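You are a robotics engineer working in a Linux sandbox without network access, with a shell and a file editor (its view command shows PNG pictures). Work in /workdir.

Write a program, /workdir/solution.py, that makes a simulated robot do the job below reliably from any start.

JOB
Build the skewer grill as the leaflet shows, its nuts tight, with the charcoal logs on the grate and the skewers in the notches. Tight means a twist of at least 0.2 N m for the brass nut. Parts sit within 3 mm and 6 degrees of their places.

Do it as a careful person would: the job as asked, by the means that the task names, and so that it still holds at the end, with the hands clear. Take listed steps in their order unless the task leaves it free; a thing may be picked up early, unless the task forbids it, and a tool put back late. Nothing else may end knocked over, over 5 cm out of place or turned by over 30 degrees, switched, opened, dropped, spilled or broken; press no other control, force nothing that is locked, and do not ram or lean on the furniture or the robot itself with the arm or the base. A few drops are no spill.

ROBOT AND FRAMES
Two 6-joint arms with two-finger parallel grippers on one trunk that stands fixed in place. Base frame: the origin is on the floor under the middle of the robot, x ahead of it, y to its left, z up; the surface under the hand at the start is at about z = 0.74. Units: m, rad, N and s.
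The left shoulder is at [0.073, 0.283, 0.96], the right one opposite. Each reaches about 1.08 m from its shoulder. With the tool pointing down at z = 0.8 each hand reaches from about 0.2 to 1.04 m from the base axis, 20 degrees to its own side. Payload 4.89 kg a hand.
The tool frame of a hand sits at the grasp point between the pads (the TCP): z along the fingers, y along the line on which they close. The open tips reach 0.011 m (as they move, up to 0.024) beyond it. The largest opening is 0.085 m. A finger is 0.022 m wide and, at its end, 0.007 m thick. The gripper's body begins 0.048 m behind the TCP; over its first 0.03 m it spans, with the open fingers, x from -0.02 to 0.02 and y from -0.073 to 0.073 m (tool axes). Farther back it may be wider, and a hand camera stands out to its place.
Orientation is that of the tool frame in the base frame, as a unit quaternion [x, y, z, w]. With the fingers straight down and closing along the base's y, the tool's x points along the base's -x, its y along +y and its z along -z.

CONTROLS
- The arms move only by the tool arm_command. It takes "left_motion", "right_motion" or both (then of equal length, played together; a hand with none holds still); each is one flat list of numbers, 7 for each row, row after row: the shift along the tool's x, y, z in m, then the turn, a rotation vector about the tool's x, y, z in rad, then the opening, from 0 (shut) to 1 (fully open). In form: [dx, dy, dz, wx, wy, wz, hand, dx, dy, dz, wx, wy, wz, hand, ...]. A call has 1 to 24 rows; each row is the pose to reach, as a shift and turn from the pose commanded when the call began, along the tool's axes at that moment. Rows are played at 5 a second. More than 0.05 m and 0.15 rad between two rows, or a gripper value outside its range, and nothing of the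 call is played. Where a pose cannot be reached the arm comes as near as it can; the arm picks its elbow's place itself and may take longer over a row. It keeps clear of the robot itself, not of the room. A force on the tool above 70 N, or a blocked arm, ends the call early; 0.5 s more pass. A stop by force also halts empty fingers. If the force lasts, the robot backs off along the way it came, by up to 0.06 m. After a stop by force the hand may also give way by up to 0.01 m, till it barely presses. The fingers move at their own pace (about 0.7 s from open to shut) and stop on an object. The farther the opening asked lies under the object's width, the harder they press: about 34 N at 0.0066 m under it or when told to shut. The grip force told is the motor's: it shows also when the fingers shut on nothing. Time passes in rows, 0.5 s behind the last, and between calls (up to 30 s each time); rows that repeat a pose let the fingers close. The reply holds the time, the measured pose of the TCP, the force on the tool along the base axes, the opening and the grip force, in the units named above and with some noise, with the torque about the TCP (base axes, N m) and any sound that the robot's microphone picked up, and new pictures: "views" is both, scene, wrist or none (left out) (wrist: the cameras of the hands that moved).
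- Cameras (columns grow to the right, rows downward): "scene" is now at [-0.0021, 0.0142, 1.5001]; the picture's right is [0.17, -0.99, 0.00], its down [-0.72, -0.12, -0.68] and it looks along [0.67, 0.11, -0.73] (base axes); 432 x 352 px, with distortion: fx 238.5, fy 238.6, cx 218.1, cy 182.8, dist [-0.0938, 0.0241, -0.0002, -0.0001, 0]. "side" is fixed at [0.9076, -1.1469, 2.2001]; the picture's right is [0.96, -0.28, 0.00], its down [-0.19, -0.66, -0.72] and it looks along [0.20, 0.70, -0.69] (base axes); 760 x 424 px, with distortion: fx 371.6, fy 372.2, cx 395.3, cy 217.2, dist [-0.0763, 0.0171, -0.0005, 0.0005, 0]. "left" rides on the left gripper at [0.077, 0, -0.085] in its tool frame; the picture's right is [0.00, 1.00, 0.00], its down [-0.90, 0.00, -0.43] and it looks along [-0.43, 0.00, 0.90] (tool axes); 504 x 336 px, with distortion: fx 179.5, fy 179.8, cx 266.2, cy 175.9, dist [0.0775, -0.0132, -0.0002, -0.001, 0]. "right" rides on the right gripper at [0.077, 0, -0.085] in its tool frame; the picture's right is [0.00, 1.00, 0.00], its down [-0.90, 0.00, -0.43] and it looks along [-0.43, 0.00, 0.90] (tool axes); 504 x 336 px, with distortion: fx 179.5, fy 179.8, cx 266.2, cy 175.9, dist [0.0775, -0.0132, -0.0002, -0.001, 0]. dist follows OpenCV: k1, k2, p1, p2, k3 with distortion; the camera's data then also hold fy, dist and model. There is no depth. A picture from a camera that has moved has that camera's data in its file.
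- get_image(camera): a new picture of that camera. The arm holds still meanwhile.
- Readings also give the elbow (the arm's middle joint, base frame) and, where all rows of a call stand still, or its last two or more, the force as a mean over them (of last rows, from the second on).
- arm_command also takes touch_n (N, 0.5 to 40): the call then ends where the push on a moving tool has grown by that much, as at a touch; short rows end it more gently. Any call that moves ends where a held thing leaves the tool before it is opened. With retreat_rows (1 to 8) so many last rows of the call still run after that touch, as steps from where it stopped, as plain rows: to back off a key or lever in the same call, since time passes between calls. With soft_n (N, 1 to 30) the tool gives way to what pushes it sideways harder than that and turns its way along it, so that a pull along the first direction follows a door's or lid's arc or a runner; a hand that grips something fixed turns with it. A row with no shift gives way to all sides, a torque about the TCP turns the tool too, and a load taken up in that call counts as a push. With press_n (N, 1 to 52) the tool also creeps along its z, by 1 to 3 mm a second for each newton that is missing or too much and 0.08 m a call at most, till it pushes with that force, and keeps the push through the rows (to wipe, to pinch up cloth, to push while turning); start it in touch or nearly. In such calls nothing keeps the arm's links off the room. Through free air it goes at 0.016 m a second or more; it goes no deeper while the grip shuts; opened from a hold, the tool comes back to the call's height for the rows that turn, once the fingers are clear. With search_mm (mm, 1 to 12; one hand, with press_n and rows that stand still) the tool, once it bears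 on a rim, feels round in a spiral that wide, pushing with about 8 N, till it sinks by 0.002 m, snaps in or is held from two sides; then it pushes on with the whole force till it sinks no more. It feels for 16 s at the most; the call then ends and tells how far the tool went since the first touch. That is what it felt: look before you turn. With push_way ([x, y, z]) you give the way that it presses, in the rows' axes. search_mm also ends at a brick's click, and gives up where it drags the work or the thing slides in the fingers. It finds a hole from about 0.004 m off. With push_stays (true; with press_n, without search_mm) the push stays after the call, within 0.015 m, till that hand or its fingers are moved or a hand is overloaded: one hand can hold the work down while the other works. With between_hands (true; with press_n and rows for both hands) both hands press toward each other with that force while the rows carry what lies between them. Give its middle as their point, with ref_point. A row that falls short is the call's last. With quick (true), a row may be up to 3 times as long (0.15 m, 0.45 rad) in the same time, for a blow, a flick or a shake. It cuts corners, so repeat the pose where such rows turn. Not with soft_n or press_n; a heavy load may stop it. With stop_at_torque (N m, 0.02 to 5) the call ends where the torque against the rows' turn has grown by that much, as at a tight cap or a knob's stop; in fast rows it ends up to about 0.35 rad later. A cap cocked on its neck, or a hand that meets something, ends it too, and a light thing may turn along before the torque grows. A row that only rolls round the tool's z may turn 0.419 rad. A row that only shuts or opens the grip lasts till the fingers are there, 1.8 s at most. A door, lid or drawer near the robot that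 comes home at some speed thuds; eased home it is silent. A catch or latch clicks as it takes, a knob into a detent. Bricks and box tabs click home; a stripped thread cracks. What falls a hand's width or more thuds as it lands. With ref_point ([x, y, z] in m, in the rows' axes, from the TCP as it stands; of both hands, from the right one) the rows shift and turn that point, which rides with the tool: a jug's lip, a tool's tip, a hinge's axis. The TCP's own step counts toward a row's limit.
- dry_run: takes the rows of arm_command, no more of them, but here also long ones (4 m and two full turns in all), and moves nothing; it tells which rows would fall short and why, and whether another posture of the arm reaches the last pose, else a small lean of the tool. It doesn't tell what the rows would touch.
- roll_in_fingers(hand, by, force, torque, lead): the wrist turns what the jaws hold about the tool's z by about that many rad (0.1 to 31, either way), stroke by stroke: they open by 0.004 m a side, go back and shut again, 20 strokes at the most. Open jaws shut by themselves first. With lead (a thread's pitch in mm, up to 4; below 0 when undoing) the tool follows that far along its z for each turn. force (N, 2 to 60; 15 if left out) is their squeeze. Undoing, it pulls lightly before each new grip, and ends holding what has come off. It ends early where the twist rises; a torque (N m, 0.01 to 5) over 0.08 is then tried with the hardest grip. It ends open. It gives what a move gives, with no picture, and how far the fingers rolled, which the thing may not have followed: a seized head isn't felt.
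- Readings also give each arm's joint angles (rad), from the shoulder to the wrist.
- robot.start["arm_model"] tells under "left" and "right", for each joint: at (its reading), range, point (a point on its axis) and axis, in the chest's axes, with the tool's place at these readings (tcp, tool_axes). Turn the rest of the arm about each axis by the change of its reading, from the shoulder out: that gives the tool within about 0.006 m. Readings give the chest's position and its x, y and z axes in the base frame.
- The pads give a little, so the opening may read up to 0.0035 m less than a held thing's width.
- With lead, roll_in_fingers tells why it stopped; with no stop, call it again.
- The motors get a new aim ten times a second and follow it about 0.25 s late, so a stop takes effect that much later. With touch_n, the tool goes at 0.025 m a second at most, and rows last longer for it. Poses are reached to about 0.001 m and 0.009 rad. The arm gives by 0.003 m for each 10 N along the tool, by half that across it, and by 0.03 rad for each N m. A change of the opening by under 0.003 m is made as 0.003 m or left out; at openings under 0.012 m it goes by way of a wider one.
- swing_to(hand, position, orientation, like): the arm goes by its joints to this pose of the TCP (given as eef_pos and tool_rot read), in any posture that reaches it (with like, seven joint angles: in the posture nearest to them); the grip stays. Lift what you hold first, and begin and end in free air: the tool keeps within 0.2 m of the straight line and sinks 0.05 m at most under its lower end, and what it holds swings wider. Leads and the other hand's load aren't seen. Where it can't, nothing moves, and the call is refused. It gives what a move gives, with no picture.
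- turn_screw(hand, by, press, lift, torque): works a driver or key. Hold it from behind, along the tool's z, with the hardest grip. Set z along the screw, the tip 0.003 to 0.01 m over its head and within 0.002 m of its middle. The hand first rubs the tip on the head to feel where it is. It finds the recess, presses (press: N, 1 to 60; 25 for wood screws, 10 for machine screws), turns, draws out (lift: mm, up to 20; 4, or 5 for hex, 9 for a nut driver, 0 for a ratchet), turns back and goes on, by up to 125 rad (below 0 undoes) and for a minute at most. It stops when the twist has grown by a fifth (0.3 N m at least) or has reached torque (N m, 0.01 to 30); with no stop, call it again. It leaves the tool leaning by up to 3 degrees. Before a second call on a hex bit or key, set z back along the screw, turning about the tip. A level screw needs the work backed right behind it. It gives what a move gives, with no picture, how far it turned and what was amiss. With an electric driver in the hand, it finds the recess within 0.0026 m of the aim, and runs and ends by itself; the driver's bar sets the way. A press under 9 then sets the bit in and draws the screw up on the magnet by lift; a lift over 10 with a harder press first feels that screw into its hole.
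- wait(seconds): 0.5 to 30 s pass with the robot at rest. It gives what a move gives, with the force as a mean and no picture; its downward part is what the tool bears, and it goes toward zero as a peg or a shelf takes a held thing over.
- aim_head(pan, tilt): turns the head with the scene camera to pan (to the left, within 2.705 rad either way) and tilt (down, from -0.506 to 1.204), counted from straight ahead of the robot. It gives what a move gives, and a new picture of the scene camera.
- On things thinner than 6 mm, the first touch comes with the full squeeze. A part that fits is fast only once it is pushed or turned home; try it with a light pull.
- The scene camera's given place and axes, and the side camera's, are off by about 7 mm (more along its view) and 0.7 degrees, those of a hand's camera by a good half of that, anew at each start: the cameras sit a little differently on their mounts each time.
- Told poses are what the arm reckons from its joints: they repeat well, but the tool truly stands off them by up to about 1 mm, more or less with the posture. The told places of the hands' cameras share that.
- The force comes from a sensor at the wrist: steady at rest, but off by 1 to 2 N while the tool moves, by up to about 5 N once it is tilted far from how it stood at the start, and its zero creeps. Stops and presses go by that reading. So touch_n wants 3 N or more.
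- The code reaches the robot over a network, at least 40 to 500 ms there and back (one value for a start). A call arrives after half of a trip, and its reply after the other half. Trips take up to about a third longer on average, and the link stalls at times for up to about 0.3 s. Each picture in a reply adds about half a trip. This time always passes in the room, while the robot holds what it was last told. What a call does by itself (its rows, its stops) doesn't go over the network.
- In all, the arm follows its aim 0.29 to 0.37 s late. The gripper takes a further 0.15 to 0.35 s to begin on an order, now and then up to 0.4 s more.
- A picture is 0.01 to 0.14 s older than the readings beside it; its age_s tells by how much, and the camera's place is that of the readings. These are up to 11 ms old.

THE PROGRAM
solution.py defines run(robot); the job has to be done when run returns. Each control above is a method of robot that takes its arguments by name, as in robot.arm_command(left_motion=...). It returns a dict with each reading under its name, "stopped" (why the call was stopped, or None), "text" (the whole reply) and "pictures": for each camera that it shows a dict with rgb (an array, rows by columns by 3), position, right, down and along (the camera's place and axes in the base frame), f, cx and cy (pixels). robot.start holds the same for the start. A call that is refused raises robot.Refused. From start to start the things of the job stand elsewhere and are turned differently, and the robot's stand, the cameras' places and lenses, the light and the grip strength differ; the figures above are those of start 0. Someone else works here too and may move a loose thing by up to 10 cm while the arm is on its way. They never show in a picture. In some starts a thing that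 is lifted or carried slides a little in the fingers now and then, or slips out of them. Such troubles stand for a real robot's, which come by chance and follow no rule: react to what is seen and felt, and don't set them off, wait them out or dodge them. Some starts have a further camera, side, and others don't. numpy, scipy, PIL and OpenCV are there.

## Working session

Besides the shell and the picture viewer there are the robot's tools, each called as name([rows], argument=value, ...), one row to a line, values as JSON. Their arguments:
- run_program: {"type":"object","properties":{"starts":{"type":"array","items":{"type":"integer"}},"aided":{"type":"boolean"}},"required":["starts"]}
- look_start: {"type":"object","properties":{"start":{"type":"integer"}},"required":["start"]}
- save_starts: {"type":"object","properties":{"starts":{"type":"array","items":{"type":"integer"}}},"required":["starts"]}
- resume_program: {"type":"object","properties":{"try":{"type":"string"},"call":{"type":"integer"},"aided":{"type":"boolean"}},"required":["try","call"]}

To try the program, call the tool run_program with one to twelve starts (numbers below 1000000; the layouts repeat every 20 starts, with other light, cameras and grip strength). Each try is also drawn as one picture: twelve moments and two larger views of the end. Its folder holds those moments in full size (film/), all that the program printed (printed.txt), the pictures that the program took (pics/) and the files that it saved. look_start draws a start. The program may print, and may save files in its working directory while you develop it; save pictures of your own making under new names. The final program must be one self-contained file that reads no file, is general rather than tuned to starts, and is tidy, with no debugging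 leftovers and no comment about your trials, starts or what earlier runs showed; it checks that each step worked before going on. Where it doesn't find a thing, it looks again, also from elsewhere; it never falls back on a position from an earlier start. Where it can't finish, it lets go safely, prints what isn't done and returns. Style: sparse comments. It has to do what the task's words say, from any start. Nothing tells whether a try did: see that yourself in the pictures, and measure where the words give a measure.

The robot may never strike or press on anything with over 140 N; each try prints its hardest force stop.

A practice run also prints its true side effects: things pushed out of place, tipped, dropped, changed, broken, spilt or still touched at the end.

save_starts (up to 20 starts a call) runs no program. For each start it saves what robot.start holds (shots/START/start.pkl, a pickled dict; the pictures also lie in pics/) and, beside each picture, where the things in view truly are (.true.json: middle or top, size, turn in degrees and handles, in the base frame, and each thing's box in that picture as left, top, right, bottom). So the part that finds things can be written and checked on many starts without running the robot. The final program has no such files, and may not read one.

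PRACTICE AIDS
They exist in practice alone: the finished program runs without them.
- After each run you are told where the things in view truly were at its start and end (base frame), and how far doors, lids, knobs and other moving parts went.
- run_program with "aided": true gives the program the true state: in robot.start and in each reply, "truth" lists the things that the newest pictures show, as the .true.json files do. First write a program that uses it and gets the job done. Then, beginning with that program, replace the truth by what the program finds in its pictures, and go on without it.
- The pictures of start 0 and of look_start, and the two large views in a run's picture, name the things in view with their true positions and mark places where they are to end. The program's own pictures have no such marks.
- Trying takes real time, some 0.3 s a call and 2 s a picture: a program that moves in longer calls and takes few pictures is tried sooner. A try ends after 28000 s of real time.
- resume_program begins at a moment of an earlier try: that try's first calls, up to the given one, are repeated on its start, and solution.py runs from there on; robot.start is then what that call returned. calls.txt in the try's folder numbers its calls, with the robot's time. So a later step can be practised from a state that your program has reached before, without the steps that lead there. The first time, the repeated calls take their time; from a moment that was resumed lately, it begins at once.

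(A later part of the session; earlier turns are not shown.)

View /workdir/runs/011_start2/film.png

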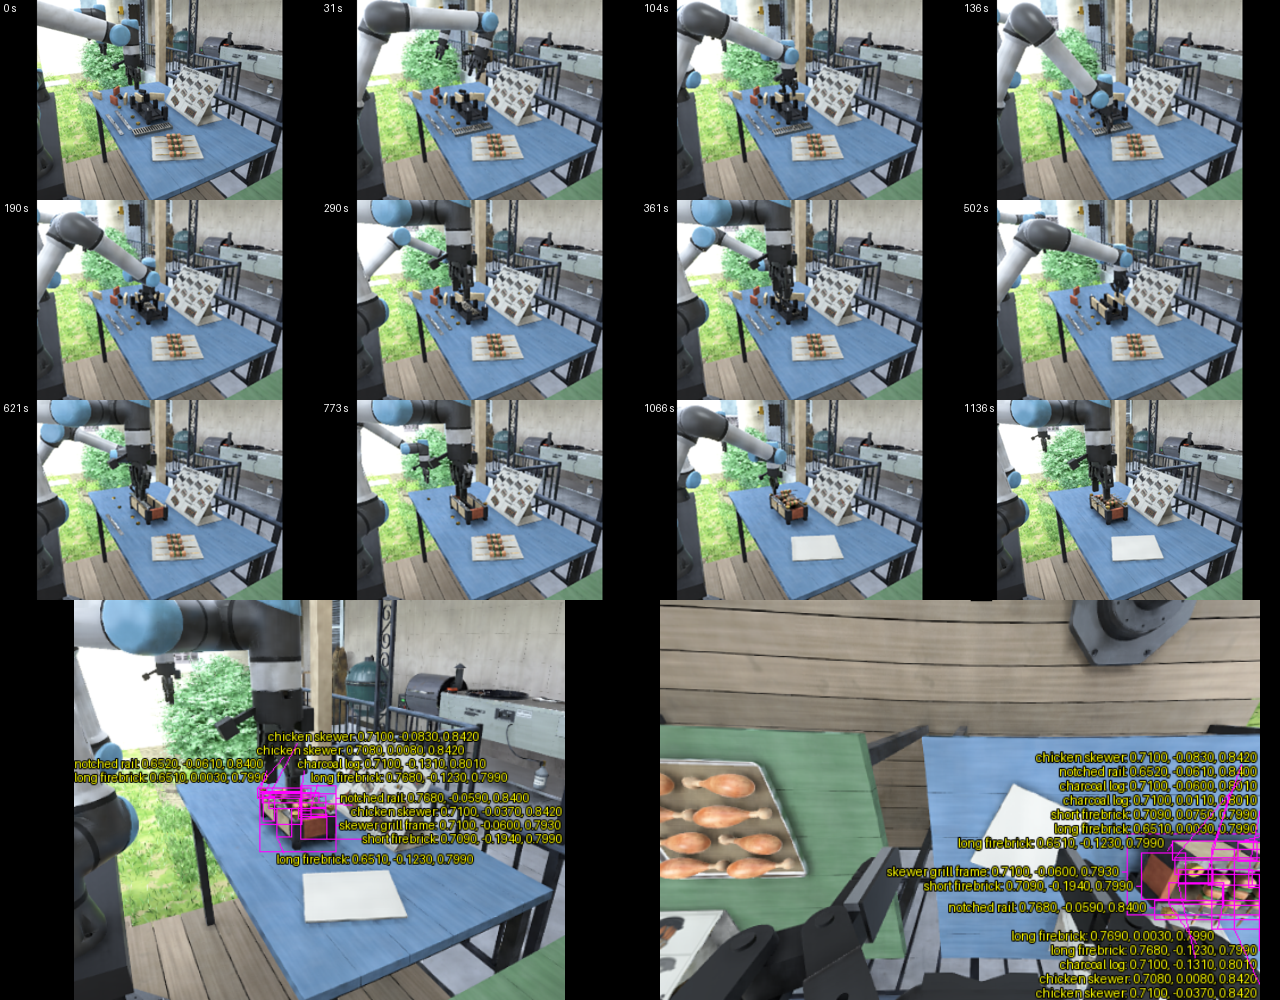

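```bash
cd /workdir && wc -l src/*.py && cat src/10_shapes.py src/20_views.py
```

```text
  283 src/10_shapes.py
  211 src/20_views.py
  170 src/30_find.py
  170 src/35_hunt.py
  164 src/40_arm.py
  114 src/45_grips.py
  640 src/50_job.py
 1752 total
"""Builds the skewer grill: grate, logs, bricks, rails, nuts and skewers, in the leaflet's order."""
import collections
import functools
import itertools

import cv2
import numpy as np
from scipy.linalg import block_diag
from scipy.spatial import ConvexHull
from scipy.spatial.transform import Rotation

MM = 0.001
TABLE = 0.74
QUARTER = np.pi / 2
X, Y, Z = np.eye(3)
DIRECTIONS = Rotation.random(300, random_state=0).apply(Z)


def pose(xyz=(0, 0, 0), yaw=0.0, pitch=0.0, roll=0.0):
    T = np.eye(4)
    T[:3, :3] = Rotation.from_euler('ZYX', [yaw, pitch, roll]).as_matrix()
    T[:3, 3] = xyz
    return T


def inv(T):
    out = np.eye(4)
    out[:3, :3] = T[:3, :3].T
    out[:3, 3] = -T[:3, 3] @ T[:3, :3]
    return out


def apply(T, points):
    return np.asarray(points) @ T[:3, :3].T + T[:3, 3]


def twist(x):
    T = np.eye(4)
    T[:3, :3] = Rotation.from_rotvec(x[3:]).as_matrix()
    T[:3, 3] = x[:3]
    return T


def untwist(T):
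    return np.r_[T[:3, 3], Rotation.from_matrix(T[:3, :3]).as_rotvec()]


def raised(T, dz):
    return pose((0, 0, dz)) @ T


def yaw_of(T):
    return np.arctan2(T[1, 0], T[0, 0])


def wrap(angle, period=2 * np.pi):
    return (angle + period / 2) % period - period / 2


def unit(v):
    return v / (np.linalg.norm(v, axis=-1, keepdims=True) + 1e-12)


def angle_between(a, b):
    return np.arccos(np.clip(a @ b, -1, 1))


def turning(a, b):
    """The shortest turn from one direction to another, as a rotation vector."""
    return unit(np.cross(a, b)) * angle_between(a, b) if a @ b > -0.9999 else np.pi * unit(np.cross(a, (0, 1, 0.01)))


def turn_about(point, rotvec):
    return pose(point) @ twist(np.r_[0, 0, 0, rotvec]) @ pose(-point)


def axes(origin, y, z):
    T = pose(origin)
    T[:3, :3] = np.transpose([np.cross(y, z), y, z])
    return T


# ---------------------------------------------------------------- shapes, in mm

def box(x, y, z):
    return np.array(list(itertools.product(x, y, z)), float)


def prism(radius, ends, sides=16, axis=2, phase=0.0):
    a = phase + np.arange(sides) * 2 * np.pi / sides
    points = np.array([(radius * np.cos(t), radius * np.sin(t), e) for t in a for e in ends])
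    return np.roll(points, axis + 1, axis=1)


def mirrored(solids, x=(1, -1), y=(1, -1)):
    return [s * (a, b, 1) for s in solids for a in x for b in y]


class Shape:
    """A union of convex solids, with points along the edges that a camera can see. A hole is a pose and a radius."""

    def __init__(self, solids, holes=(), step=2.5, useful=lambda points, tangents: True):
        self.solids = [s * MM for s in solids]
        self.hulls = hulls = [ConvexHull(s) for s in self.solids]
        faces = [np.unique(h.equations.round(7), axis=0) for h in hulls]
        most = max(map(len, faces))
        self.planes = np.array([f[np.arange(most) % len(f)] for f in faces])
        self.corners = np.vstack(self.solids)
        self.low, self.high = self.corners.min(0), self.corners.max(0)
        self.middle = (self.low + self.high) / 2
        self.radius = np.linalg.norm(self.corners - self.middle, axis=1).max()
        edges = np.array([e for h in hulls for e in self.edges_of(h, step * MM)])
        p, n1, n2 = edges[:, 0], edges[:, 2], edges[:, 3]
        cos = (n1 * n2).sum(1, keepdims=True)
        for way in (unit(n1 + n2), unit(n1 - n2 * cos) - 0.1 * n2, unit(n2 - n1 * cos) - 0.1 * n1):
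            edges[self.depth(p + 0.2 * MM * way) > 0, 1] = 0
        spokes = [(T @ pose(yaw=t), radius) for T, radius in holes for t in np.arange(16) * np.pi / 8]
        rims = [[apply(T, (radius, 0, 0)) * MM, T[:3, 1], T[:3, 2], T[:3, 2]] for T, radius in spokes]
        smooth, hole = np.r_[cos[:, 0] > 0.8, np.zeros(len(rims), bool)], np.arange(len(edges) + len(rims)) >= len(edges)
        edges = np.concatenate([edges, np.reshape(rims, (-1, 4, 3))])
        keep = edges[:, 1].any(1) & useful(edges[:, 0] / MM, edges[:, 1])
        self.points, self.tangents, self.n1, self.n2 = edges[keep].transpose(1, 0, 2)
        self.smooth, self.hole = smooth[keep], hole[keep]
        self.area, volume = sum(h.area for h in hulls), np.array([h.volume for h in hulls])
        random = np.random.default_rng(0)
        self.inner = np.array([random.dirichlet(np.full(len(self.solids[k]), 1.5 / len(self.solids[k]))) @ self.solids[k] * 0.9
                               + self.solids[k].mean(0) * 0.1 for k in random.choice(len(hulls), 150, p=volume / volume.sum())])

    @staticmethod
    def edges_of(hull, step):
        for i, corners in enumerate(hull.simplices):
            for k, j in enumerate(hull.neighbors[i]):
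                n1, n2 = hull.equations[i, :3], hull.equations[j, :3]
                if j > i and n1 @ n2 < 0.9999:
                    a, b = hull.points[np.delete(corners, k)]
                    count = max(1, round(np.linalg.norm(b - a) / step))
                    for t in (np.arange(count) + 0.5) / count:
                        yield a + (b - a) * t, unit(b - a), n1, n2

    def skin(self):
        """Points spread evenly over the surface, their normals, and which of them can be seen from each of the DIRECTIONS."""
        triangles = np.concatenate([h.points[h.simplices] for h in self.hulls])
        normals = np.concatenate([h.equations[:, :3] for h in self.hulls])
        areas = np.cumsum(np.linalg.norm(np.cross(*(triangles[:, 1:] - triangles[:, :1]).transpose(1, 0, 2)), axis=1))
        chosen = np.searchsorted(areas, (np.arange(2400) + 0.5) / 2400 * areas[-1])
        points = np.einsum('nk,nkj->nj', np.random.default_rng(0).dirichlet((1, 1, 1), 2400), triangles[chosen])
        outside = self.depth(points + 0.2 * MM * normals[chosen]) < 0
        points, normals = points[outside], normals[chosen][outside]
        bare = [~self.hides(way * 0.5, points + 0.2 * MM * normals) | (normals @ way < 0.1) for way in DIRECTIONS]
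        return points.astype(np.float32), normals.astype(np.float32), np.array(bare)

    def depth(self, points):
        """How far each point lies inside; below zero for points outside."""
        return -(self.planes[..., :3] @ points.T + self.planes[..., 3:]).max(1).min(0)

    def lowest(self, T):
        return apply(T, self.corners)[:, 2].min()

    def hides(self, eye, points, margin=0.0):
        planes = self.planes.astype(np.float32)
        rays = (points - eye).astype(np.float32)
        slope = planes[..., :3] @ rays.T
        t = (margin - planes[..., :3] @ eye - planes[..., 3]).astype(np.float32)[..., None] / np.where(slope == 0, 1e-9, slope)
        enter = np.where(slope < 0, t, 0).max(1)
        leave = np.where(slope >= 0, t, 1).min(1)
        return (enter < np.minimum(leave, 1) - 1e-4).any(0)


BOARD, FLOOR, KERB, POST, STUD = 8.0, 29.0, 37.0, 89.0, 106.0
STUD_U, STUD_V = 135.2, 58.0
NOTCHES = (-69, -23, 23, 69)


def frame_shape():
    u0, u1, v0, v1, up = 122.8, 147.5, 45.6, 70.4, (FLOOR, POST)
    corner = [box((u0, u1), (v0, v1), up), prism(3, (POST, STUD)) + (STUD_U, STUD_V, 0),
              box((u0 - 8, u0), (v0, v0 + 2), up), box((u0 - 8, u0), (v1 - 2, v1), up),
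              box((u0, u0 + 2), (v0 - 8, v0), up), box((u1 - 2, u1), (v0 - 8, v0), up)]
    side = [box((-4, 4), (v0, v1), up), box((-12, 12), (v0, v0 + 2), up), box((-12, 12), (v1 - 2, v1), up),
            box((-117.5, 117.5), (31, 33.8), (FLOOR, KERB))]
    end = [box((114.6, 117.5), (-31, 31), (FLOOR, KERB))]
    plate = box((-u1, u1), (-v1, v1), (FLOOR - 4, FLOOR))
    return Shape([plate] + mirrored(corner) + mirrored(side, x=(1,)) + mirrored(end, y=(1,)), step=3)


def grate_shape():
    bars = [box((u - 2.85, u + 2.85), (-24, 24), (10, 18)) for u in np.linspace(-109.65, 109.65, 17)]
    return Shape(mirrored([box((-112.5, 112.5), (24, 29), (0, 18))], x=(1,)) + bars, step=4)


def brick_shape(length):
    corner = np.array([(length / 2 - 1.5 + 1.5 * np.cos(t), 7.5 + 1.5 * np.sin(t), z) for t in np.linspace(0, QUARTER, 4) for z in (0, 60)])
    return Shape([np.vstack(mirrored([corner]))])


def rail_shape():
    fin = (-2.05, 2.05)
    teeth = [(-92, -86.5, -77.5, -71.5)] + [(u - 20.5, u - 14.5, u + 14.5, u + 20.5) for u in (-46, 0, 46)] + [(71.5, 77.5, 86.5, 92)]
    solids = [np.vstack([box((a, d), fin, (12,)), box((b, c), fin, (22,))]) for a, b, c, d in teeth]
    solids += [box((-148, 148), (-11, 11), (0, 5)), box((-92, 92), fin, (5, 12))]
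    return Shape(solids, holes=[(pose((s * STUD_U, 0, 5)), 3.9) for s in (1, -1)])


def skewer_shape():
    """The point lies toward +x. The food turns and squashes, so only its edges across the stick count."""
    def turned(*rings):
        return np.vstack([prism(radius, ends, 12, 0) for radius, ends in rings]) + (0, 0, 11)

    meat = [turned((6.5, (u - 10, u + 10)), (9.8, (u - 8.5, u + 8.5)), (11, (u - 5, u + 5))) for u in (-28.5, 0, 28.5)]
    pepper = [turned((9.8, (u - 3, u + 3)), (11, (u - 1.5, u + 1.5))) for u in (-14.25, 14.25)]
    return Shape([turned((2, (-100, 88)), (0.4, (100,)))] + meat + pepper,
                 useful=lambda p, t: (abs(p[:, 0]) > 40) | (abs(t[:, 0]) < 0.1) & (np.hypot(p[:, 1], p[:, 2] - 11) < 10))


def log_shape():
    return Shape([prism(16.1, (-30, 30), 6, 0) + (0, 0, 14)], holes=[(pose((30 * s, 0, 14), pitch=s * QUARTER), 4.9) for s in (1, -1)])


def nut_shape():
    return Shape([prism(12.5, (4, 14.2), 24), prism(6.5, (0, 4), 16)], holes=[(pose((0, 0, 14.2)), 3.3), (pose(pitch=np.pi), 3.3)])


SHAPES = {
    'leaflet': Shape([np.vstack([box((-210, 210), (0, 1), (5,)), box((-210, 210), (152, 153), (268,))])], step=10),
    'board': Shape([box((-113, 113), (-113, 113), (0, BOARD))], step=6),
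    'frame': frame_shape(),
    'grate': grate_shape(),
    'log': log_shape(),
    'long brick': brick_shape(116),
    'short brick': brick_shape(89),
    'rail': rail_shape(),
    'nut': nut_shape(),
    'skewer': skewer_shape(),
}


def fan(first, second, count, arc=2 * np.pi):
    return [first * np.cos(a) + second * np.sin(a) for a in np.arange(count) * arc / count]


# How a part can lie: which of its directions point up, how many regrips that is from upright,
# and from what tilt it settles there by itself.
BRICK_RESTS = [((Z, -Z), 0, 0), ((X, -X), 1, 0), ((Y, -Y), 2, 0)]
RESTS = {
    'grate': [((Z,), 0, 0.85), ((X, -X, Y, -Y), 1, 0), ((-Z,), 2, 0)],
    'log': [(fan(Z, Y, 6), 0, 0.3), ((X, -X), 1, 0)],
    'long brick': BRICK_RESTS,
    'short brick': BRICK_RESTS,
    'rail': [((Z,), 0, 0.9), ([s * Y * np.sin(2.06) + Z * np.cos(2.06) for s in (1, -1)], 1, 0)],
    'nut': [((Z,), 0, 0.4), (fan(X, Y, 24), 1, 0), ((-Z,), 2, 0)],
    'skewer': [(fan(Z, Y, 72), 0, 0.3)],
}


class Thing:
    def __init__(self, kind, T):
        self.kind, self.shape, self.T = kind, SHAPES[kind], T

    @property
    def middle(self):
        return apply(self.T, self.shape.middle)

    @property
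    def bottom(self):
        return self.shape.lowest(self.T)

    @property
    def top(self):
        return apply(self.T, self.shape.corners)[:, 2].max()

    @property
    def upright(self):
        return self.T[2, 2] > np.cos(0.04)

    def footprint(self):
        corners = apply(self.T, box(*zip(self.shape.low, self.shape.high)))
        return cv2.convexHull(corners[:, :2].astype(np.float32))[:, 0]

    def right_axes(self):
        """Of the axes that describe the same solid, takes the most upright."""
        up = max(RESTS[self.kind][0][0], key=lambda up: up @ self.T[2, :3])
        self.T = self.T @ turn_about(self.shape.middle, turning(Z, up))


# ---------------------------------------------------------------- the gripper, in its tool frame

STROKE = 0.0852


def tip_reach(opening):
    return 0.011 + np.sqrt(0.0575 ** 2 - (opening / 2 - 0.0057) ** 2) - 0.044


def finger_solids(opening):
    h, tip = opening / 2 / MM, tip_reach(opening) / MM
    pad = box((-11, 11), (h, h + 7), (tip - 38, tip))
    back = np.vstack([box((-11, 11), (h + 2, h + 7.5), (tip - 4,)), box((-13.5, 13.5), (h + 2, h + 12.5), (tip - 12, tip - 44))])
    link = np.vstack([box((-20, 20), (h + 4, h + 14), (tip - 38,)), box((-20, 20), (h - 2, h + 33), (tip - 50,)),
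                      box((-20, 20), (5, 73), (-90,)), box((-14, 14), (64 + h / 5,), (-70,))])
    return mirrored([pad, back, link], x=(1,))


PALM = [box((-30, 30), (-38, 38), (-95, -56)), prism(39, (-200, -90), 12)]
HOUSINGS = [box((63, 99), (-21, 21), (-124, -80)), box((-60, -30), (-25, 25), (-130, -78))]


# ---------------------------------------------------------------- pictures

class Camera:
    """A hand camera: its told place on the tool, and how it truly sits against that."""

    def __init__(self, mount):
        self.mount, self.error = mount, np.eye(4)
        self.blue = None


class View:
    def __init__(self, camera, picture, tool, opening):
        self.camera, self.tool, self.opening = camera, tool, opening
        self.told = tool @ camera.mount
        self.rgb = np.asarray(picture['rgb'], np.uint8)
        self.focal = np.array([picture['f'], picture.get('fy', picture['f'])])
        self.centre = np.array([picture['cx'], picture['cy']])
        self.dist = np.asarray(picture.get('dist', np.zeros(5)), float)
        self.size = np.array(self.rgb.shape[1::-1])
        self.free = np.zeros(self.rgb.shape[:2], np.uint8)
        self.free[3:-3, 3:-3] = 1
        for solid in finger_solids(opening) + PALM[:1]:
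            outline = self.outline(apply(tool, solid * MM))
            cv2.fillConvexPoly(self.free, outline, 0)
            cv2.polylines(self.free, [outline], True, 0, 7)

    @property
    def T(self):
        return self.told @ self.camera.error

    def project(self, points):
        c = apply(inv(self.T), points)
        xy = c[..., :2] / np.maximum(c[..., 2:], 1e-3)
        x, y, r2 = xy[..., 0], xy[..., 1], (xy ** 2).sum(-1)
        k1, k2, p1, p2, k3 = self.dist
        r2 = np.minimum(r2, 3.5)
        gain = 1 + r2 * (k1 + r2 * (k2 + r2 * k3))
        near = r2 < 3.5
        bent = np.stack([x * gain + near * (2 * p1 * x * y + p2 * (r2 + 2 * x * x)),
                         y * gain + near * (2 * p2 * x * y + p1 * (r2 + 2 * y * y))], -1)
        return np.clip(bent * self.focal + self.centre, -5000, 5000)

    def outline(self, corners):
        steps = np.linspace(0, 1, 5)[:, None, None, None]
        points = (corners[:, None] * steps + corners[None] * (1 - steps)).reshape(-1, 3)
        points = points[apply(inv(self.T), points)[:, 2] > 0.004]
        if len(points) < 3:
            return np.full((1, 1, 2), -100, np.int32)
        return cv2.convexHull(self.project(points).round().astype(np.int32))

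    def shows(self, pixels):
        at = np.clip(pixels.round().astype(int), 0, self.size - 1)
        return self.free[at[..., 1], at[..., 0]] > 0


@functools.lru_cache(12)
def gradient_of(view):
    image = cv2.GaussianBlur(np.sqrt(view.rgb.astype(np.float32) + 25), (0, 0), 0.6)
    return [cv2.Sobel(image, -1, *d, ksize=3, scale=1 / 8) for d in ((1, 0), (0, 1))]


def camera_pose(picture):
    u, _, v = np.linalg.svd(np.array([picture['right'], picture['down'], picture['along']], float).T)
    T = pose(picture['position'])
    T[:3, :3] = u @ v
    return T


def sample(image, pixels, how=cv2.INTER_LINEAR):
    pixels = pixels.astype(np.float32)
    return cv2.remap(image, pixels[..., 0], pixels[..., 1], how, borderMode=cv2.BORDER_REPLICATE)


def hidden_from(eye, points, things, own=None):
    hidden, rays = np.zeros(len(points), bool), points - eye
    for thing in things:
        to = thing.middle - eye
        along = np.clip(rays @ to / (rays ** 2).sum(1), 0, 1)
        close = ~hidden & (np.linalg.norm(rays * along[:, None] - to, axis=1) < thing.shape.radius + 0.004)
        if close.any():
            back = inv(thing.T)
            hidden[close] = thing.shape.hides(apply(back, eye), apply(back, points[close]), -0.1 * MM if thing is own else 0.3 * MM)
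    return hidden


def unhidden(view, points, things, own=None):
    seen = view.shows(view.project(points))
    seen[seen] = ~hidden_from(view.T[:3, 3], points[seen], things, own)
    return seen


# ---------------------------------------------------------------- fitting shapes to the edges in pictures

def leeway(x=0.01, y=0.01, z=0.01, roll=1e-5, pitch=1e-5, yaw=1e-5, about=np.eye(4)):
    """How far a fit may shift a thing (mm) and turn it, by axes given in its own: an information matrix."""
    S = block_diag(about[:3, :3], about[:3, :3]) * (x * MM, y * MM, z * MM, roll, pitch, yaw)
    S[:3, 3:] = np.cross(about[:3, 3], S[3:, 3:].T).T
    return np.linalg.inv(S @ S.T)


def level_leeway(thing, z=0.01):
    return leeway(50, 50, z, yaw=1, about=inv(thing.T) @ pose(thing.middle))


ON_TABLE = leeway(50, 50, yaw=1)
ON_MOUNT = leeway(6, 6, 8, 0.01, 0.01, 0.01)

# How far from the model's edges the picture is searched, round by round: pixels.
FINE, ROUGH, WIDE = (3, 3, 2, 2, 1.5, 1, 1, 1), (5, 4, 3, 2, 2, 1.5, 1, 1), (8, 6, 5, 4, 3, 3, 2, 2, 1.5, 1, 1, 1)


class Edges:
    """The edge points of one thing that one view should show."""

    def __init__(self, thing, view, gradient, others):
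        self.thing, self.view, self.gradient = thing, view, gradient
        shape = thing.shape
        toward = apply(inv(thing.T), view.T[:3, 3]) - shape.points
        f1, f2 = (shape.n1 * toward).sum(1) > 0, (shape.n2 * toward).sum(1) > 0
        index = np.flatnonzero((f1 != f2) | (f1 & f2 & ~shape.smooth))
        index = index[unhidden(view, apply(thing.T, shape.points[index]), others, thing)]
        self.points, self.tangents, self.rim = shape.points[index], shape.tangents[index], ((f1 != f2) | shape.hole)[index]

    def measure(self, reach):
        T = self.thing.T
        return nearest_edges(self.view, self.gradient, apply(T, self.points), self.tangents @ T[:3, :3].T, reach)


def nearest_edges(view, gradient, points, tangents, reach):
    """Per point: its place, pixels per metre of shift, pixels to the edge found, and a weight."""
    at = view.project(points)
    J = (view.project(points[:, None] + np.eye(3) * 1e-5) - at[:, None]) / 1e-5
    tangent = np.einsum('nij,ni->nj', J, tangents)
    normal = unit(tangent)[:, ::-1] * (1, -1)
    steps = np.arange(-2 * reach - 1, 2 * reach + 1.1, 0.5)
    pixels = at[:, None] + normal[:, None] * steps[:, None]
    strength = across(gradient, pixels, normal[:, None])
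    a, b, c = strength[:, :-2], strength[:, 1:-1], strength[:, 2:]
    score = (b >= a) * (b > c) * np.sqrt(b) * np.exp(-0.5 * (steps[1:-1] / reach) ** 2) * view.shows(pixels[:, 1:-1])
    best = np.arange(len(at)), score.argmax(1)
    a, b, c = a[best], b[best], c[best]
    offset = steps[1:-1][best[1]] + 0.25 * (a - c) / np.minimum(a - 2 * b + c, -1e-6)
    weight = (score[best] > 0) * b ** 2 / (b ** 2 + 0.6 ** 2) * np.minimum(np.linalg.norm(tangent, axis=1) * 0.0025, 1.5)
    return points, np.einsum('nij,nj->ni', J, normal), offset * (weight > 0), weight


def across(gradient, pixels, normal):
    gx, gy = (sample(g, pixels, cv2.INTER_CUBIC) for g in gradient)
    return np.linalg.norm(gx * normal[..., :1] + gy * normal[..., 1:], axis=-1)


def fit(things, views, others=(), slack=ON_TABLE, reaches=FINE, cameras=(), riders=()):
    """Moves the things, and the cameras named, till their edges lie on those of the pictures. Riders go with the first thing."""
    movers = [*things, *cameras]
    began = [t.T for t in things]
    seats = {rider: inv(things[0].T) @ rider.T for rider in riders}
    prior = block_diag(*[slack] * len(things), *[ON_MOUNT] * len(cameras))
    scene = [*things] + [t for t in others if t not in things]
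    gradients = [gradient_of(v) for v in views]
    for turn, reach in enumerate(reaches):
        if turn % 4 == 0:
            sets = [Edges(t, v, g, scene) for t in (*things, *riders) for v, g in zip(views, gradients)]
            sets = [e for e in sets if len(e.points) > 3]
        rows = []
        for e in sets:
            points, g, offset, weight = e.measure(reach)
            weight = weight * np.where(e.rim, 1, 0.5) * np.where(points[:, 2] < TABLE + 0.002, 0.3, 1)
            mover = things[0] if e.thing in seats else e.thing
            blocks = [(mover, mover.T, 1)] + [(e.view.camera, e.view.T, -1)] * (e.view.camera in cameras)
            J = np.hstack([s * np.hstack([g @ T[:3, :3], np.cross(points - T[:3, 3], g) @ T[:3, :3]]) for _, T, s in blocks])
            rows.append((np.concatenate([6 * movers.index(m) + np.arange(6) for m, _, _ in blocks]), J, offset, weight))
        drift = np.concatenate([untwist(inv(T) @ t.T) for t, T in zip(things, began)] + [untwist(c.error) for c in cameras])
        step = np.zeros(len(prior))
        for _ in range(4):
            H, b = prior.copy(), -prior @ drift
            for index, J, offset, weight in rows:
                w = weight / (1 + ((offset - J @ step[index]) / (0.4 * reach)) ** 2)
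                H[np.ix_(index, index)] += (J.T * w) @ J
                b[index] += (J.T * w) @ offset
            step = np.linalg.solve(H, b)
        for mover, x in zip(movers, step.reshape(-1, 6)):
            if mover in things:
                mover.T = mover.T @ twist(x)
            else:
                mover.error = mover.error @ twist(x)
        for rider, seat in seats.items():
            rider.T = things[0].T @ seat
```

```bash
cd /workdir && cat src/30_find.py src/35_hunt.py
```

```text
# ---------------------------------------------------------------- finding things by colour

BLUE, DARK, GREY, BEIGE, RED, MEAT, BRASS, GREEN, UNSEEN = range(9)

# Class, then mean and spread of ln(R/G), ln(G/B) and ln(brightness), all counted from the table's colour.
COLOURS = [(BLUE, (0.0, 0.0, -0.2), (0.055, 0.05, 0.5)), (DARK, (0.2, 0.15, -0.95), (0.05, 0.05, 0.3)),
           (GREY, (0.22, 0.21, 0.15), (0.05, 0.05, 0.35)), (BEIGE, (0.31, 0.4, 0.0), (0.05, 0.055, 0.45)),
           (BEIGE, (0.23, 0.32, 0.45), (0.05, 0.045, 0.12)), (RED, (0.72, 0.43, -0.3), (0.08, 0.07, 0.5)),
           (MEAT, (0.5, 0.53, 0.0), (0.07, 0.07, 0.4)), (BRASS, (0.38, 0.9, 0.0), (0.08, 0.17, 0.5)),
           (GREEN, (0.05, 0.65, -0.3), (0.1, 0.2, 0.5))]

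# Classes of a thing's colour, height of the plan in which it is looked for, and its length and width there.
LOOKS = {'frame': ((DARK,), 28, 295, 141), 'grate': ((DARK, GREY, BEIGE), 12, 225, 58), 'log': ((DARK,), 20, 60, 28),
         'long brick': ((BEIGE,), 57, 116, 18), 'short brick': ((RED,), 57, 89, 18), 'rail': ((GREY, DARK), 5, 296, 22),
         'nut': ((BRASS,), 12, 22, 22), 'skewer': ((MEAT, GREEN), 20, 78, 22), 'leaflet': ((GREY,), 5, 420, 40),
         'board': ((GREY, BEIGE, MEAT, GREEN), 8, 226, 226)}
# The evidence from which a thing counts as found, where that isn't 0.5.
SURE = {'leaflet': 0.4, 'frame': 0.4, 'board': 0.4, 'long brick': 0.65, 'short brick': 0.6, 'grate': 0.55, 'rail': 0.55}
CELL = 2.5 * MM
WORKTOP = (0.2, 1.25, -0.85, 0.9)


def labels(view):
    if not hasattr(view, 'labels'):
        image = cv2.GaussianBlur(view.rgb.astype(np.float32), (0, 0), 0.7) + 8
        bluish = (image[..., 2] > 1.12 * image[..., 0]) & (image[..., 1] > 1.06 * image[..., 0]) & (image[..., 2] > 80) & (view.free > 0)
        if bluish.mean() > 0.08 or view.camera.blue is None:
            view.camera.blue = np.median(image[bluish], axis=0) if bluish.any() else np.array([115, 140, 170])
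        r, g, b = np.log(image / view.camera.blue).astype(np.float32).transpose(2, 0, 1)
        features = np.stack([r - g, g - b, (r + g + b) / 3], -1)
        cost = [(((features - np.float32(mean)) / np.float32(spread)) ** 2).sum(-1) for _, mean, spread in COLOURS]
        view.labels = np.array([c[0] for c in COLOURS], np.uint8)[np.argmin(cost, axis=0)]
        view.labels[view.free == 0] = UNSEEN
    return view.labels


def plan_view(views, classes, z, area):
    """For each cell of a level plane, the share of the views that show these classes there."""
    x0, x1, y0, y1 = area
    rows, cols = int((x1 - x0) / CELL / 4) + 1, int((y1 - y0) / CELL / 4) + 1
    i, j = np.mgrid[:rows, :cols] * 4 + 1.5
    points = np.stack([x0 + i * CELL, y0 + j * CELL, np.full(i.shape, z)], -1)
    value, trust = np.zeros(9, np.float32), np.full(9, 0.5, np.float32)
    value[list(classes)] = trust[list(classes)] = trust[BLUE] = 1
    trust[UNSEEN] = 0
    total, weight = 0, 0.02
    for view in views:
        pixels, steep = (cv2.resize(a.astype(np.float32), None, fx=4, fy=4)
                         for a in (view.project(points), unit(view.T[:3, 3] - points)[..., 2] ** 3))
        seen = sample(labels(view), pixels, cv2.INTER_NEAREST)
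        total, weight = total + value[seen] * steep, weight + trust[seen] * steep
    return total / weight


def table_outline(views):
    blue = cv2.morphologyEx((plan_view(views, (BLUE,), TABLE, WORKTOP) > 0.6).astype(np.uint8), cv2.MORPH_OPEN, np.ones((9, 9)))
    _, parts, stats, _ = cv2.connectedComponentsWithStats(blue)
    cells = np.argwhere(np.isin(parts, 1 + np.flatnonzero(stats[1:, 4] > 0.2 * stats[1:, 4].max(initial=0))))
    return (cv2.boxPoints(cv2.minAreaRect(cells.astype(np.float32))) * CELL + WORKTOP[::2]).astype(np.float32)


def proposals(kind, views, area, count, allowed):
    """The likeliest places of an upright thing on the table: rectangles of its colour with none around them."""
    classes, height, length, width = LOOKS[kind]
    plan = plan_view(views, classes, TABLE + height * MM, area)
    a, b = length * MM / CELL / 2, width * MM / CELL / 2
    size = int(np.hypot(a, b)) + 7
    i, j = np.mgrid[-size:size + 1, -size:size + 1]
    best, turn = np.full(plan.shape, -1, np.float32), np.zeros(plan.shape)
    for yaw in np.arange(0, np.pi * (2 if kind == 'leaflet' else 1), min(0.25, 2.5 / a)):
        u, v = i * np.cos(yaw) + j * np.sin(yaw), j * np.cos(yaw) - i * np.sin(yaw)
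        out = np.maximum(abs(u) - a, abs(v) - b)
        inside, ring = out < -0.3, (out > 0.8) & (out < 5)
        sides, ends = ring & (abs(u) < a) & ((v < 0) | (kind != 'leaflet')), ring & (abs(v) < b)
        kernel = inside / inside.sum() - 0.7 * sides / sides.sum() - 0.3 * ends / ends.sum()
        score = cv2.filter2D(plan, -1, kernel.astype(np.float32), borderType=cv2.BORDER_CONSTANT)
        turn[score > best] = yaw
        best = np.maximum(best, score)
    found = []
    i, j = np.indices(best.shape)
    best[~allowed(np.stack([area[0] + i * CELL, area[2] + j * CELL], -1))] = -1
    for _ in range(count):
        at = np.unravel_index(best.argmax(), best.shape)
        if best[at] < 0.25:
            break
        yaw = turn[at]
        T = pose((area[0] + at[0] * CELL, area[2] + at[1] * CELL, TABLE), yaw)
        found.append(Thing(kind, T @ pose((0, -0.02 * (kind == 'leaflet'), 0))))
        u, v = (i - at[0]) * np.cos(yaw) + (j - at[1]) * np.sin(yaw), (j - at[1]) * np.cos(yaw) - (i - at[0]) * np.sin(yaw)
        best[(abs(u) < 1.6 * a) & (abs(v) < 1.6 * b)] = -1
    return found


def within(outline, xy, margin=0.0):
    """Whether points lie inside a convex outline, by at least the margin."""
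    inward = unit(np.roll(outline, -1, 0) - outline)[:, ::-1] * (-1, 1)
    inward *= np.sign(inward[0] @ (outline.mean(0) - outline[0]))
    return (xy @ inward.T - (outline * inward).sum(1)).min(-1) > margin


def evidence(things, views, others):
    """How well the pictures bear things out where they are believed to be: 0 to 1, or None if they are out of sight."""
    colours, edges = [], []
    for view, thing in itertools.product(views, things):
        rest, classes, eye = [t for t in others if t is not thing], LOOKS[thing.kind][0], view.T[:3, 3]
        points = apply(thing.T, thing.shape.inner)
        points = points[unhidden(view, points, rest)]
        e = Edges(thing, view, gradient_of(view), rest + [thing])
        if len(points) > 10 and e.rim.sum() > 5:
            colours.append(np.isin(sample(labels(view), view.project(points)[None], cv2.INTER_NEAREST)[0], classes))
            points, _, offset, weight = e.measure(1.5)
            alike = hidden_from(eye, points + 0.2 * unit(points - eye), [t for t in rest if LOOKS[t.kind][0] == classes])
            edges.append(np.maximum((abs(offset) < 1.2) & (weight > 0.15), 0.5 * alike)[e.rim])
    return min(1, 0.15 + np.concatenate(colours).mean()) * np.concatenate(edges).mean() if colours else None


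def settle(thing, views, others, slack, reaches=FINE):
    fit([thing], views, others, slack, reaches)
    return evidence([thing], views, others)


def nearest_views(views, thing):
    return sorted(views, key=lambda v: np.linalg.norm(v.T[:3, 3] - thing.middle))[:10]


def guesses(kind, count, views, known, table, area=WORKTOP):
    """Rough places on the table or the board where things of a kind seem to lie, apart from those known."""
    def allowed(xy):
        free = within(table, xy, 0.06 if kind in ('leaflet', 'board') else 0.003)
        for thing in known:
            if thing.kind != 'board' or kind == 'board':
                free &= ~within(thing.footprint(), xy, -0.12 if (thing.kind, kind) == ('leaflet', 'board') else -0.005)
        return free

    found = proposals(kind, views, area, count, allowed)
    for thing, board in itertools.product(found, [t for t in known if t.kind == 'board']):
        thing.T = raised(thing.T, BOARD * MM * within(board.footprint(), thing.middle[:2]))
    return found


def confirmed(found, count, views, known, table):
    """The best of the guesses that the pictures bear out."""
    scores = {t: settle(t, nearest_views(views, t), known, ON_TABLE, ROUGH) or 0 for t in found}
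    note('    confirmed', [(t.kind, *(t.middle * 1000).round().astype(int).tolist(), round(float(s), 2)) for t, s in scores.items() if s > 0.3])  #DBG
    kept = []
    for thing in sorted(found, key=lambda t: -scores[t]):
        if (scores[thing] > SURE.get(thing.kind, 0.5) and within(table, thing.middle[:2])
                and not any(within(t.footprint(), thing.middle[:2], -0.003) for t in kept)):
            kept.append(thing)
    return kept[:count]


def find_point(skewer, views, others):
    """Turns a skewer's axes end for end where the pictures show that its stick tapers at the other end."""
    along, aside = np.meshgrid(np.r_[77:87, 94:102], np.arange(-6, 6.1, 0.5))
    tapers = {1: [], -1: []}
    for view, end in itertools.product(views, tapers):
        points = apply(skewer.T, np.stack([end * along, aside, np.full(along.shape, 11)], -1) * MM)
        if unhidden(view, points[::12, ::17].reshape(-1, 3), [t for t in others if t is not skewer]).all():
            red, _, blue = sample(view.rgb, view.project(points)).astype(float).transpose(2, 0, 1)
            wood = (red - blue) - (red - blue)[[0, -1]].mean(0)
            shaft, tip = wood[:, :10].sum(), wood[:, 10:].sum()
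            if shaft > 1000:
                tapers[end].append((np.clip(tip / shaft, 0, 1), np.linalg.norm(view.T[:3, 3] - points[0, 0]) ** -2))
    ahead, behind = (np.average([0.5] + [t for t, _ in seen], weights=[0.1] + [w for _, w in seen]) for seen in tapers.values())
    note('    point', ahead, behind, len(tapers[1]), len(tapers[-1]))  #DBG
    if ahead > behind:
        skewer.T = skewer.T @ pose(yaw=np.pi)


# ---------------------------------------------------------------- finding a part that may lie any way up

TONES = {'table': {BLUE: 1}, 'frame': {DARK: 0.95, GREEN: 0.05}, 'board': {GREY: 0.95, BEIGE: 0.1}, 'log': {DARK: 1},
         'grate': {GREY: 0.45, BEIGE: 0.5, DARK: 0.05, GREEN: 0.02}, 'long brick': {BEIGE: 1}, 'short brick': {RED: 1},
         'rail': {GREY: 0.85, DARK: 0.12, BEIGE: 0.03}, 'nut': {BRASS: 0.75, GREEN: 0.15, BEIGE: 0.08},
         'skewer': {MEAT: 0.5, BEIGE: 0.25, GREEN: 0.1, BRASS: 0.05}}
# Rolls about a part's length that leave its outline much the same.
LIKENESSES = {'grate': (0, np.pi), 'nut': (0, np.pi), 'log': (0, np.pi / 6), 'rail': np.arange(6) * np.pi / 3}
SHELVES = (0, BOARD, FLOOR, FLOOR + 18, POST, POST + 5)
FOCAL, CENTRE = 120, np.array([170, 115])
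RAYS = np.stack([*np.meshgrid(*(np.arange(-c, c + 1) / FOCAL for c in CENTRE)), np.ones(2 * CENTRE[::-1] + 1)], -1).astype(np.float32)


def tones(kind):
    """How likely each class of colour is on a kind of thing; anything may show on unknown ground."""
    return np.array([0.03 + TONES[kind].get(tone, 0) if kind in TONES else 1 for tone in range(UNSEEN + 1)], np.float32)


class Surprise:
    """A view without its distortion: where its colours speak for a kind of part rather than for the things known."""

    def __init__(self, view, kind, known, table):
        self.T = view.T
        world = RAYS @ self.T[:3, :3].T
        self.depth = (TABLE - self.T[2, 3]) / np.minimum(world[..., 2], -0.05)
        behind = np.where(within(table, self.T[:2, 3] + world[..., :2] * self.depth[..., None], 0.015), len(known), -1)
        for number, thing in enumerate(known):
            behind[self.paint(thing, self.depth)] = number
        seen = sample(labels(view), view.project(apply(self.T, RAYS)), cv2.INTER_NEAREST)
        expected = np.array([tones(k) for k in [t.kind for t in known] + ['table', None]])[behind, seen]
        gain = np.clip(np.log(tones(kind)[seen] / cv2.dilate(expected, np.ones((3, 3)))) / 2.5, -1, 1) * (seen != UNSEEN)
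        self.gain = cv2.GaussianBlur(gain, (0, 0), 0.7)

    def paint(self, thing, depth):
        """Enters a thing in a picture of depths. Tells which rays now end on it."""
        T, covered = inv(self.T) @ thing.T, np.zeros(depth.shape, bool)
        for solid, planes in zip(thing.shape.solids, thing.shape.planes):
            corners = apply(T, solid)
            pixels = corners[:, :2] / np.maximum(corners[:, 2:], 0.01) * FOCAL + CENTRE
            (x0, y0), (x1, y1) = np.clip([pixels.min(0), pixels.max(0) + 2], 0, 2 * CENTRE + 1).astype(int)
            planes = (planes @ inv(T)).astype(np.float32)
            slope = RAYS[y0:y1, x0:x1] @ planes[:, :3].T
            t = -planes[:, 3] / np.where(slope == 0, 1e-9, slope)
            enter, leave = np.where(slope < 0, t, 0).max(-1), np.where(slope >= 0, t, 9).min(-1)
            hit = enter < np.minimum(leave, depth[y0:y1, x0:x1])
            depth[y0:y1, x0:x1][hit] = enter[hit]
            covered[y0:y1, x0:x1] |= hit
        return covered

    def at(self, points):
        """For points in the camera's axes: the gain, and whether a known thing hides them."""
        z = np.maximum(points[..., 2], 0.02)
        x, y = (np.clip(points[..., k] / z * FOCAL + CENTRE[k] + 0.5, 0, 2 * CENTRE[k]).astype(np.int32) for k in (0, 1))
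        hidden = z > self.depth[y, x] + 0.002
        return self.gain[y, x] * ~hidden, hidden

    def sources(self, count, random):
        """Points along the rays that the known things leave unexplained."""
        odds = np.maximum(self.gain.ravel().astype(float) - 0.15, 1e-9)
        rays = random.choice(len(odds), count, p=odds / odds.sum())
        depth = self.depth.ravel()[rays] - 0.16 * random.random(count) ** 2
        return apply(self.T, RAYS.reshape(-1, 3)[rays] * depth[:, None])


def worth(shape, poses, surprises, some):
    """How much of what is unexplained a shape would explain in each pose: 1 at best, for one that shows its mean outline."""
    points, normals, bare = shape.skin
    points, normals, bare = points[some], normals[some], bare[:, some]
    total, buried, ideal = 0, True, 0
    for surprise in surprises:
        T = (inv(surprise.T) @ poses).astype(np.float32)
        seen = points @ T[:, :3, :3].transpose(0, 2, 1) + T[:, None, :3, 3]
        eyes = -np.einsum('nij,ni->nj', T[:, :3, :3], T[:, :3, 3])
        facing = np.maximum(eyes @ normals.T - (points * normals).sum(1), 0) * bare[(eyes @ DIRECTIONS.T).argmax(1)]
        gain, hidden = surprise.at(seen)
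        total = total + (gain * facing / np.maximum(seen[..., 2], 0.05) ** 3).mean(1)
        buried = buried & hidden
        ideal += 0.25 / (surprise.T[2, 3] - TABLE) ** 2
    return total / ideal - 0.5 * buried.mean(1)


def explained(part, surprises):
    """As worth, but from the part's exact outline."""
    total = sum(s.gain[s.paint(part, s.depth + 0.002)].sum() for s in surprises)
    return total / sum(part.shape.area / 4 * (FOCAL / (s.T[2, 3] - TABLE)) ** 2 for s in surprises)


def swarm(kind, surprises, allowed):
    """Rough poses of a stray part: random tries, of which the best are shaken ever more gently."""
    shape, random = SHAPES[kind], np.random.default_rng(0)
    spots = np.vstack([surprise.sources(8000, random) for surprise in surprises])
    spots = spots[allowed(spots[:, :2])]
    spots = spots[np.argsort(-sum(s.at(apply(inv(s.T), spots))[0] for s in surprises))[:1 + len(spots) // 4]]
    if not len(spots):
        return []
    count = 8000
    ups = [group[random.integers(len(group))] for group, _, _ in RESTS[kind] for _ in range(12)]
    turns = (Rotation.from_rotvec(random.normal(size=(count, 3)) * random.choice((0.02, 0.25, 0.8), (count, 1)) * (1, 1, 0))
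             * Rotation.from_rotvec(random.random((count, 1)) * 2 * np.pi * Z)
             * Rotation.from_rotvec(random.choice([turning(up, Z) for up in ups], count)))
    poses = np.tile(np.eye(4), (count, 1, 1))
    poses[:, :3, :3], poses[:, :3, 3] = turns.as_matrix(), random.choice(spots, count) - turns.apply(random.choice(shape.inner, count))
    levers = np.array([np.hypot(*np.delete(shape.high - shape.middle, k)) for k in range(3)])

    def rated(poses, stride):
        some = slice(random.integers(stride), None, stride)
        return np.concatenate([worth(shape, poses[k:k + 500], surprises, some) for k in range(0, len(poses), 500)])

    scores = rated(poses, 12)
    for kept, step in zip(np.geomspace(250, 30, 40).astype(int), np.geomspace(0.012, 0.0015, 40)):
        best = np.argsort(-scores)[:kept]
        shake = random.normal(size=(kept, 12, 6)) * step * random.choice((0, 0.4, 1.3), (kept, 12, 6))
        shake[:, 0] = 0
        moves = np.tile(np.eye(4), (kept, 12, 1, 1))
        moves[..., :3, :3] = Rotation.from_rotvec((shake[..., 3:] / levers).reshape(-1, 3)).as_matrix().reshape(kept, 12, 3, 3)
        moves[..., :3, 3] = shake[..., :3] + shape.middle - moves[..., :3, :3] @ shape.middle
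        tries = poses[best, None] @ moves
        scores = rated(tries.reshape(-1, 4, 4), 1 + kept // 20).reshape(kept, 12)
        poses, scores = tries[np.arange(kept), scores.argmax(1)], scores.max(1)
    distinct = []
    for T in poses[np.argsort(-scores)]:
        if all(shape.depth(apply(inv(other) @ T, shape.corners)).min() < -0.005 for other in distinct):
            distinct.append(T)
    return distinct[:4]


def at_rest(part):
    """The part in each of the ways of lying level that are near its pose."""
    for ups, _, _ in RESTS[part.kind]:
        up = max((part.T[:3, :3] @ up for up in ups), key=lambda up: up[2])
        if up[2] > np.cos(1.1):
            yield Thing(part.kind, turn_about(part.middle, turning(up, Z)) @ part.T)


def hunt(kind, views, known, table, allowed):
    """The stray part of a kind that the pictures show best, or None."""
    surprises = [Surprise(view, kind, known, table) for view in views]
    shape, found = SHAPES[kind], []

    def rate(part, slack, bonus):
        shown = settle(part, nearest_views(views, part), known, slack, ROUGH) or 0
        gain = explained(part, surprises)
        gap, height = clearance(shape, part.T, known), part.bottom - TABLE
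        amiss = max(-gap, -height, gap * (height > 0.0005 or not bonus))
        part.right_axes()
        found.append((shown + gain + bonus - np.clip(40 * (amiss - 0.001), 0, 0.5), shown, gain, part))

    def rate_near(rough):
        part = Thing(kind, rough)
        rate(part, leeway(10, 10, 10, 0.3, 0.3, 0.3, pose(shape.middle)), 0)
        for level in at_rest(part):
            steps = [TABLE + shelf * MM - level.bottom for shelf in SHELVES]
            for step in [step for step in steps if abs(step) < 0.012]:
                rate(Thing(kind, raised(level.T, step)), level_leeway(level), 0.17)
            rate(level, level_leeway(level, 10), 0.05)

    rolls, random = [turn_about(shape.middle, roll * X) for roll in LIKENESSES.get(kind, (0,))], np.random.default_rng(0)
    for rough, roll in itertools.product(swarm(kind, surprises, allowed), rolls):
        rate_near(rough @ roll)
    for _ in range(20 if found else 0):
        found.sort(key=lambda entry: -entry[0])
        if found[0][2] < 0:
            break
        shake = random.normal(size=6) * (0.008, 0.005, 0.005, 0.3, 0.03, 0.03)
        rate_near(found[random.integers(3) % len(found)][3].T @ twist(shake) @ rolls[random.integers(len(rolls))])
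    found.sort(key=lambda entry: -entry[0])
    for score, shown, gain, part in found[:globals().get("SHOWN", 3)]: note('    hunt', kind, part.middle * 1000, 'up', part.T[2, :3] * 100, 'yaw', np.degrees(yaw_of(part.T)), score, shown, gain)  #DBG
    return next((part for score, shown, gain, part in found if shown > 0.45 and gain > 0.05 and score > 0.65 and allowed(part.middle[:2])), None)
```

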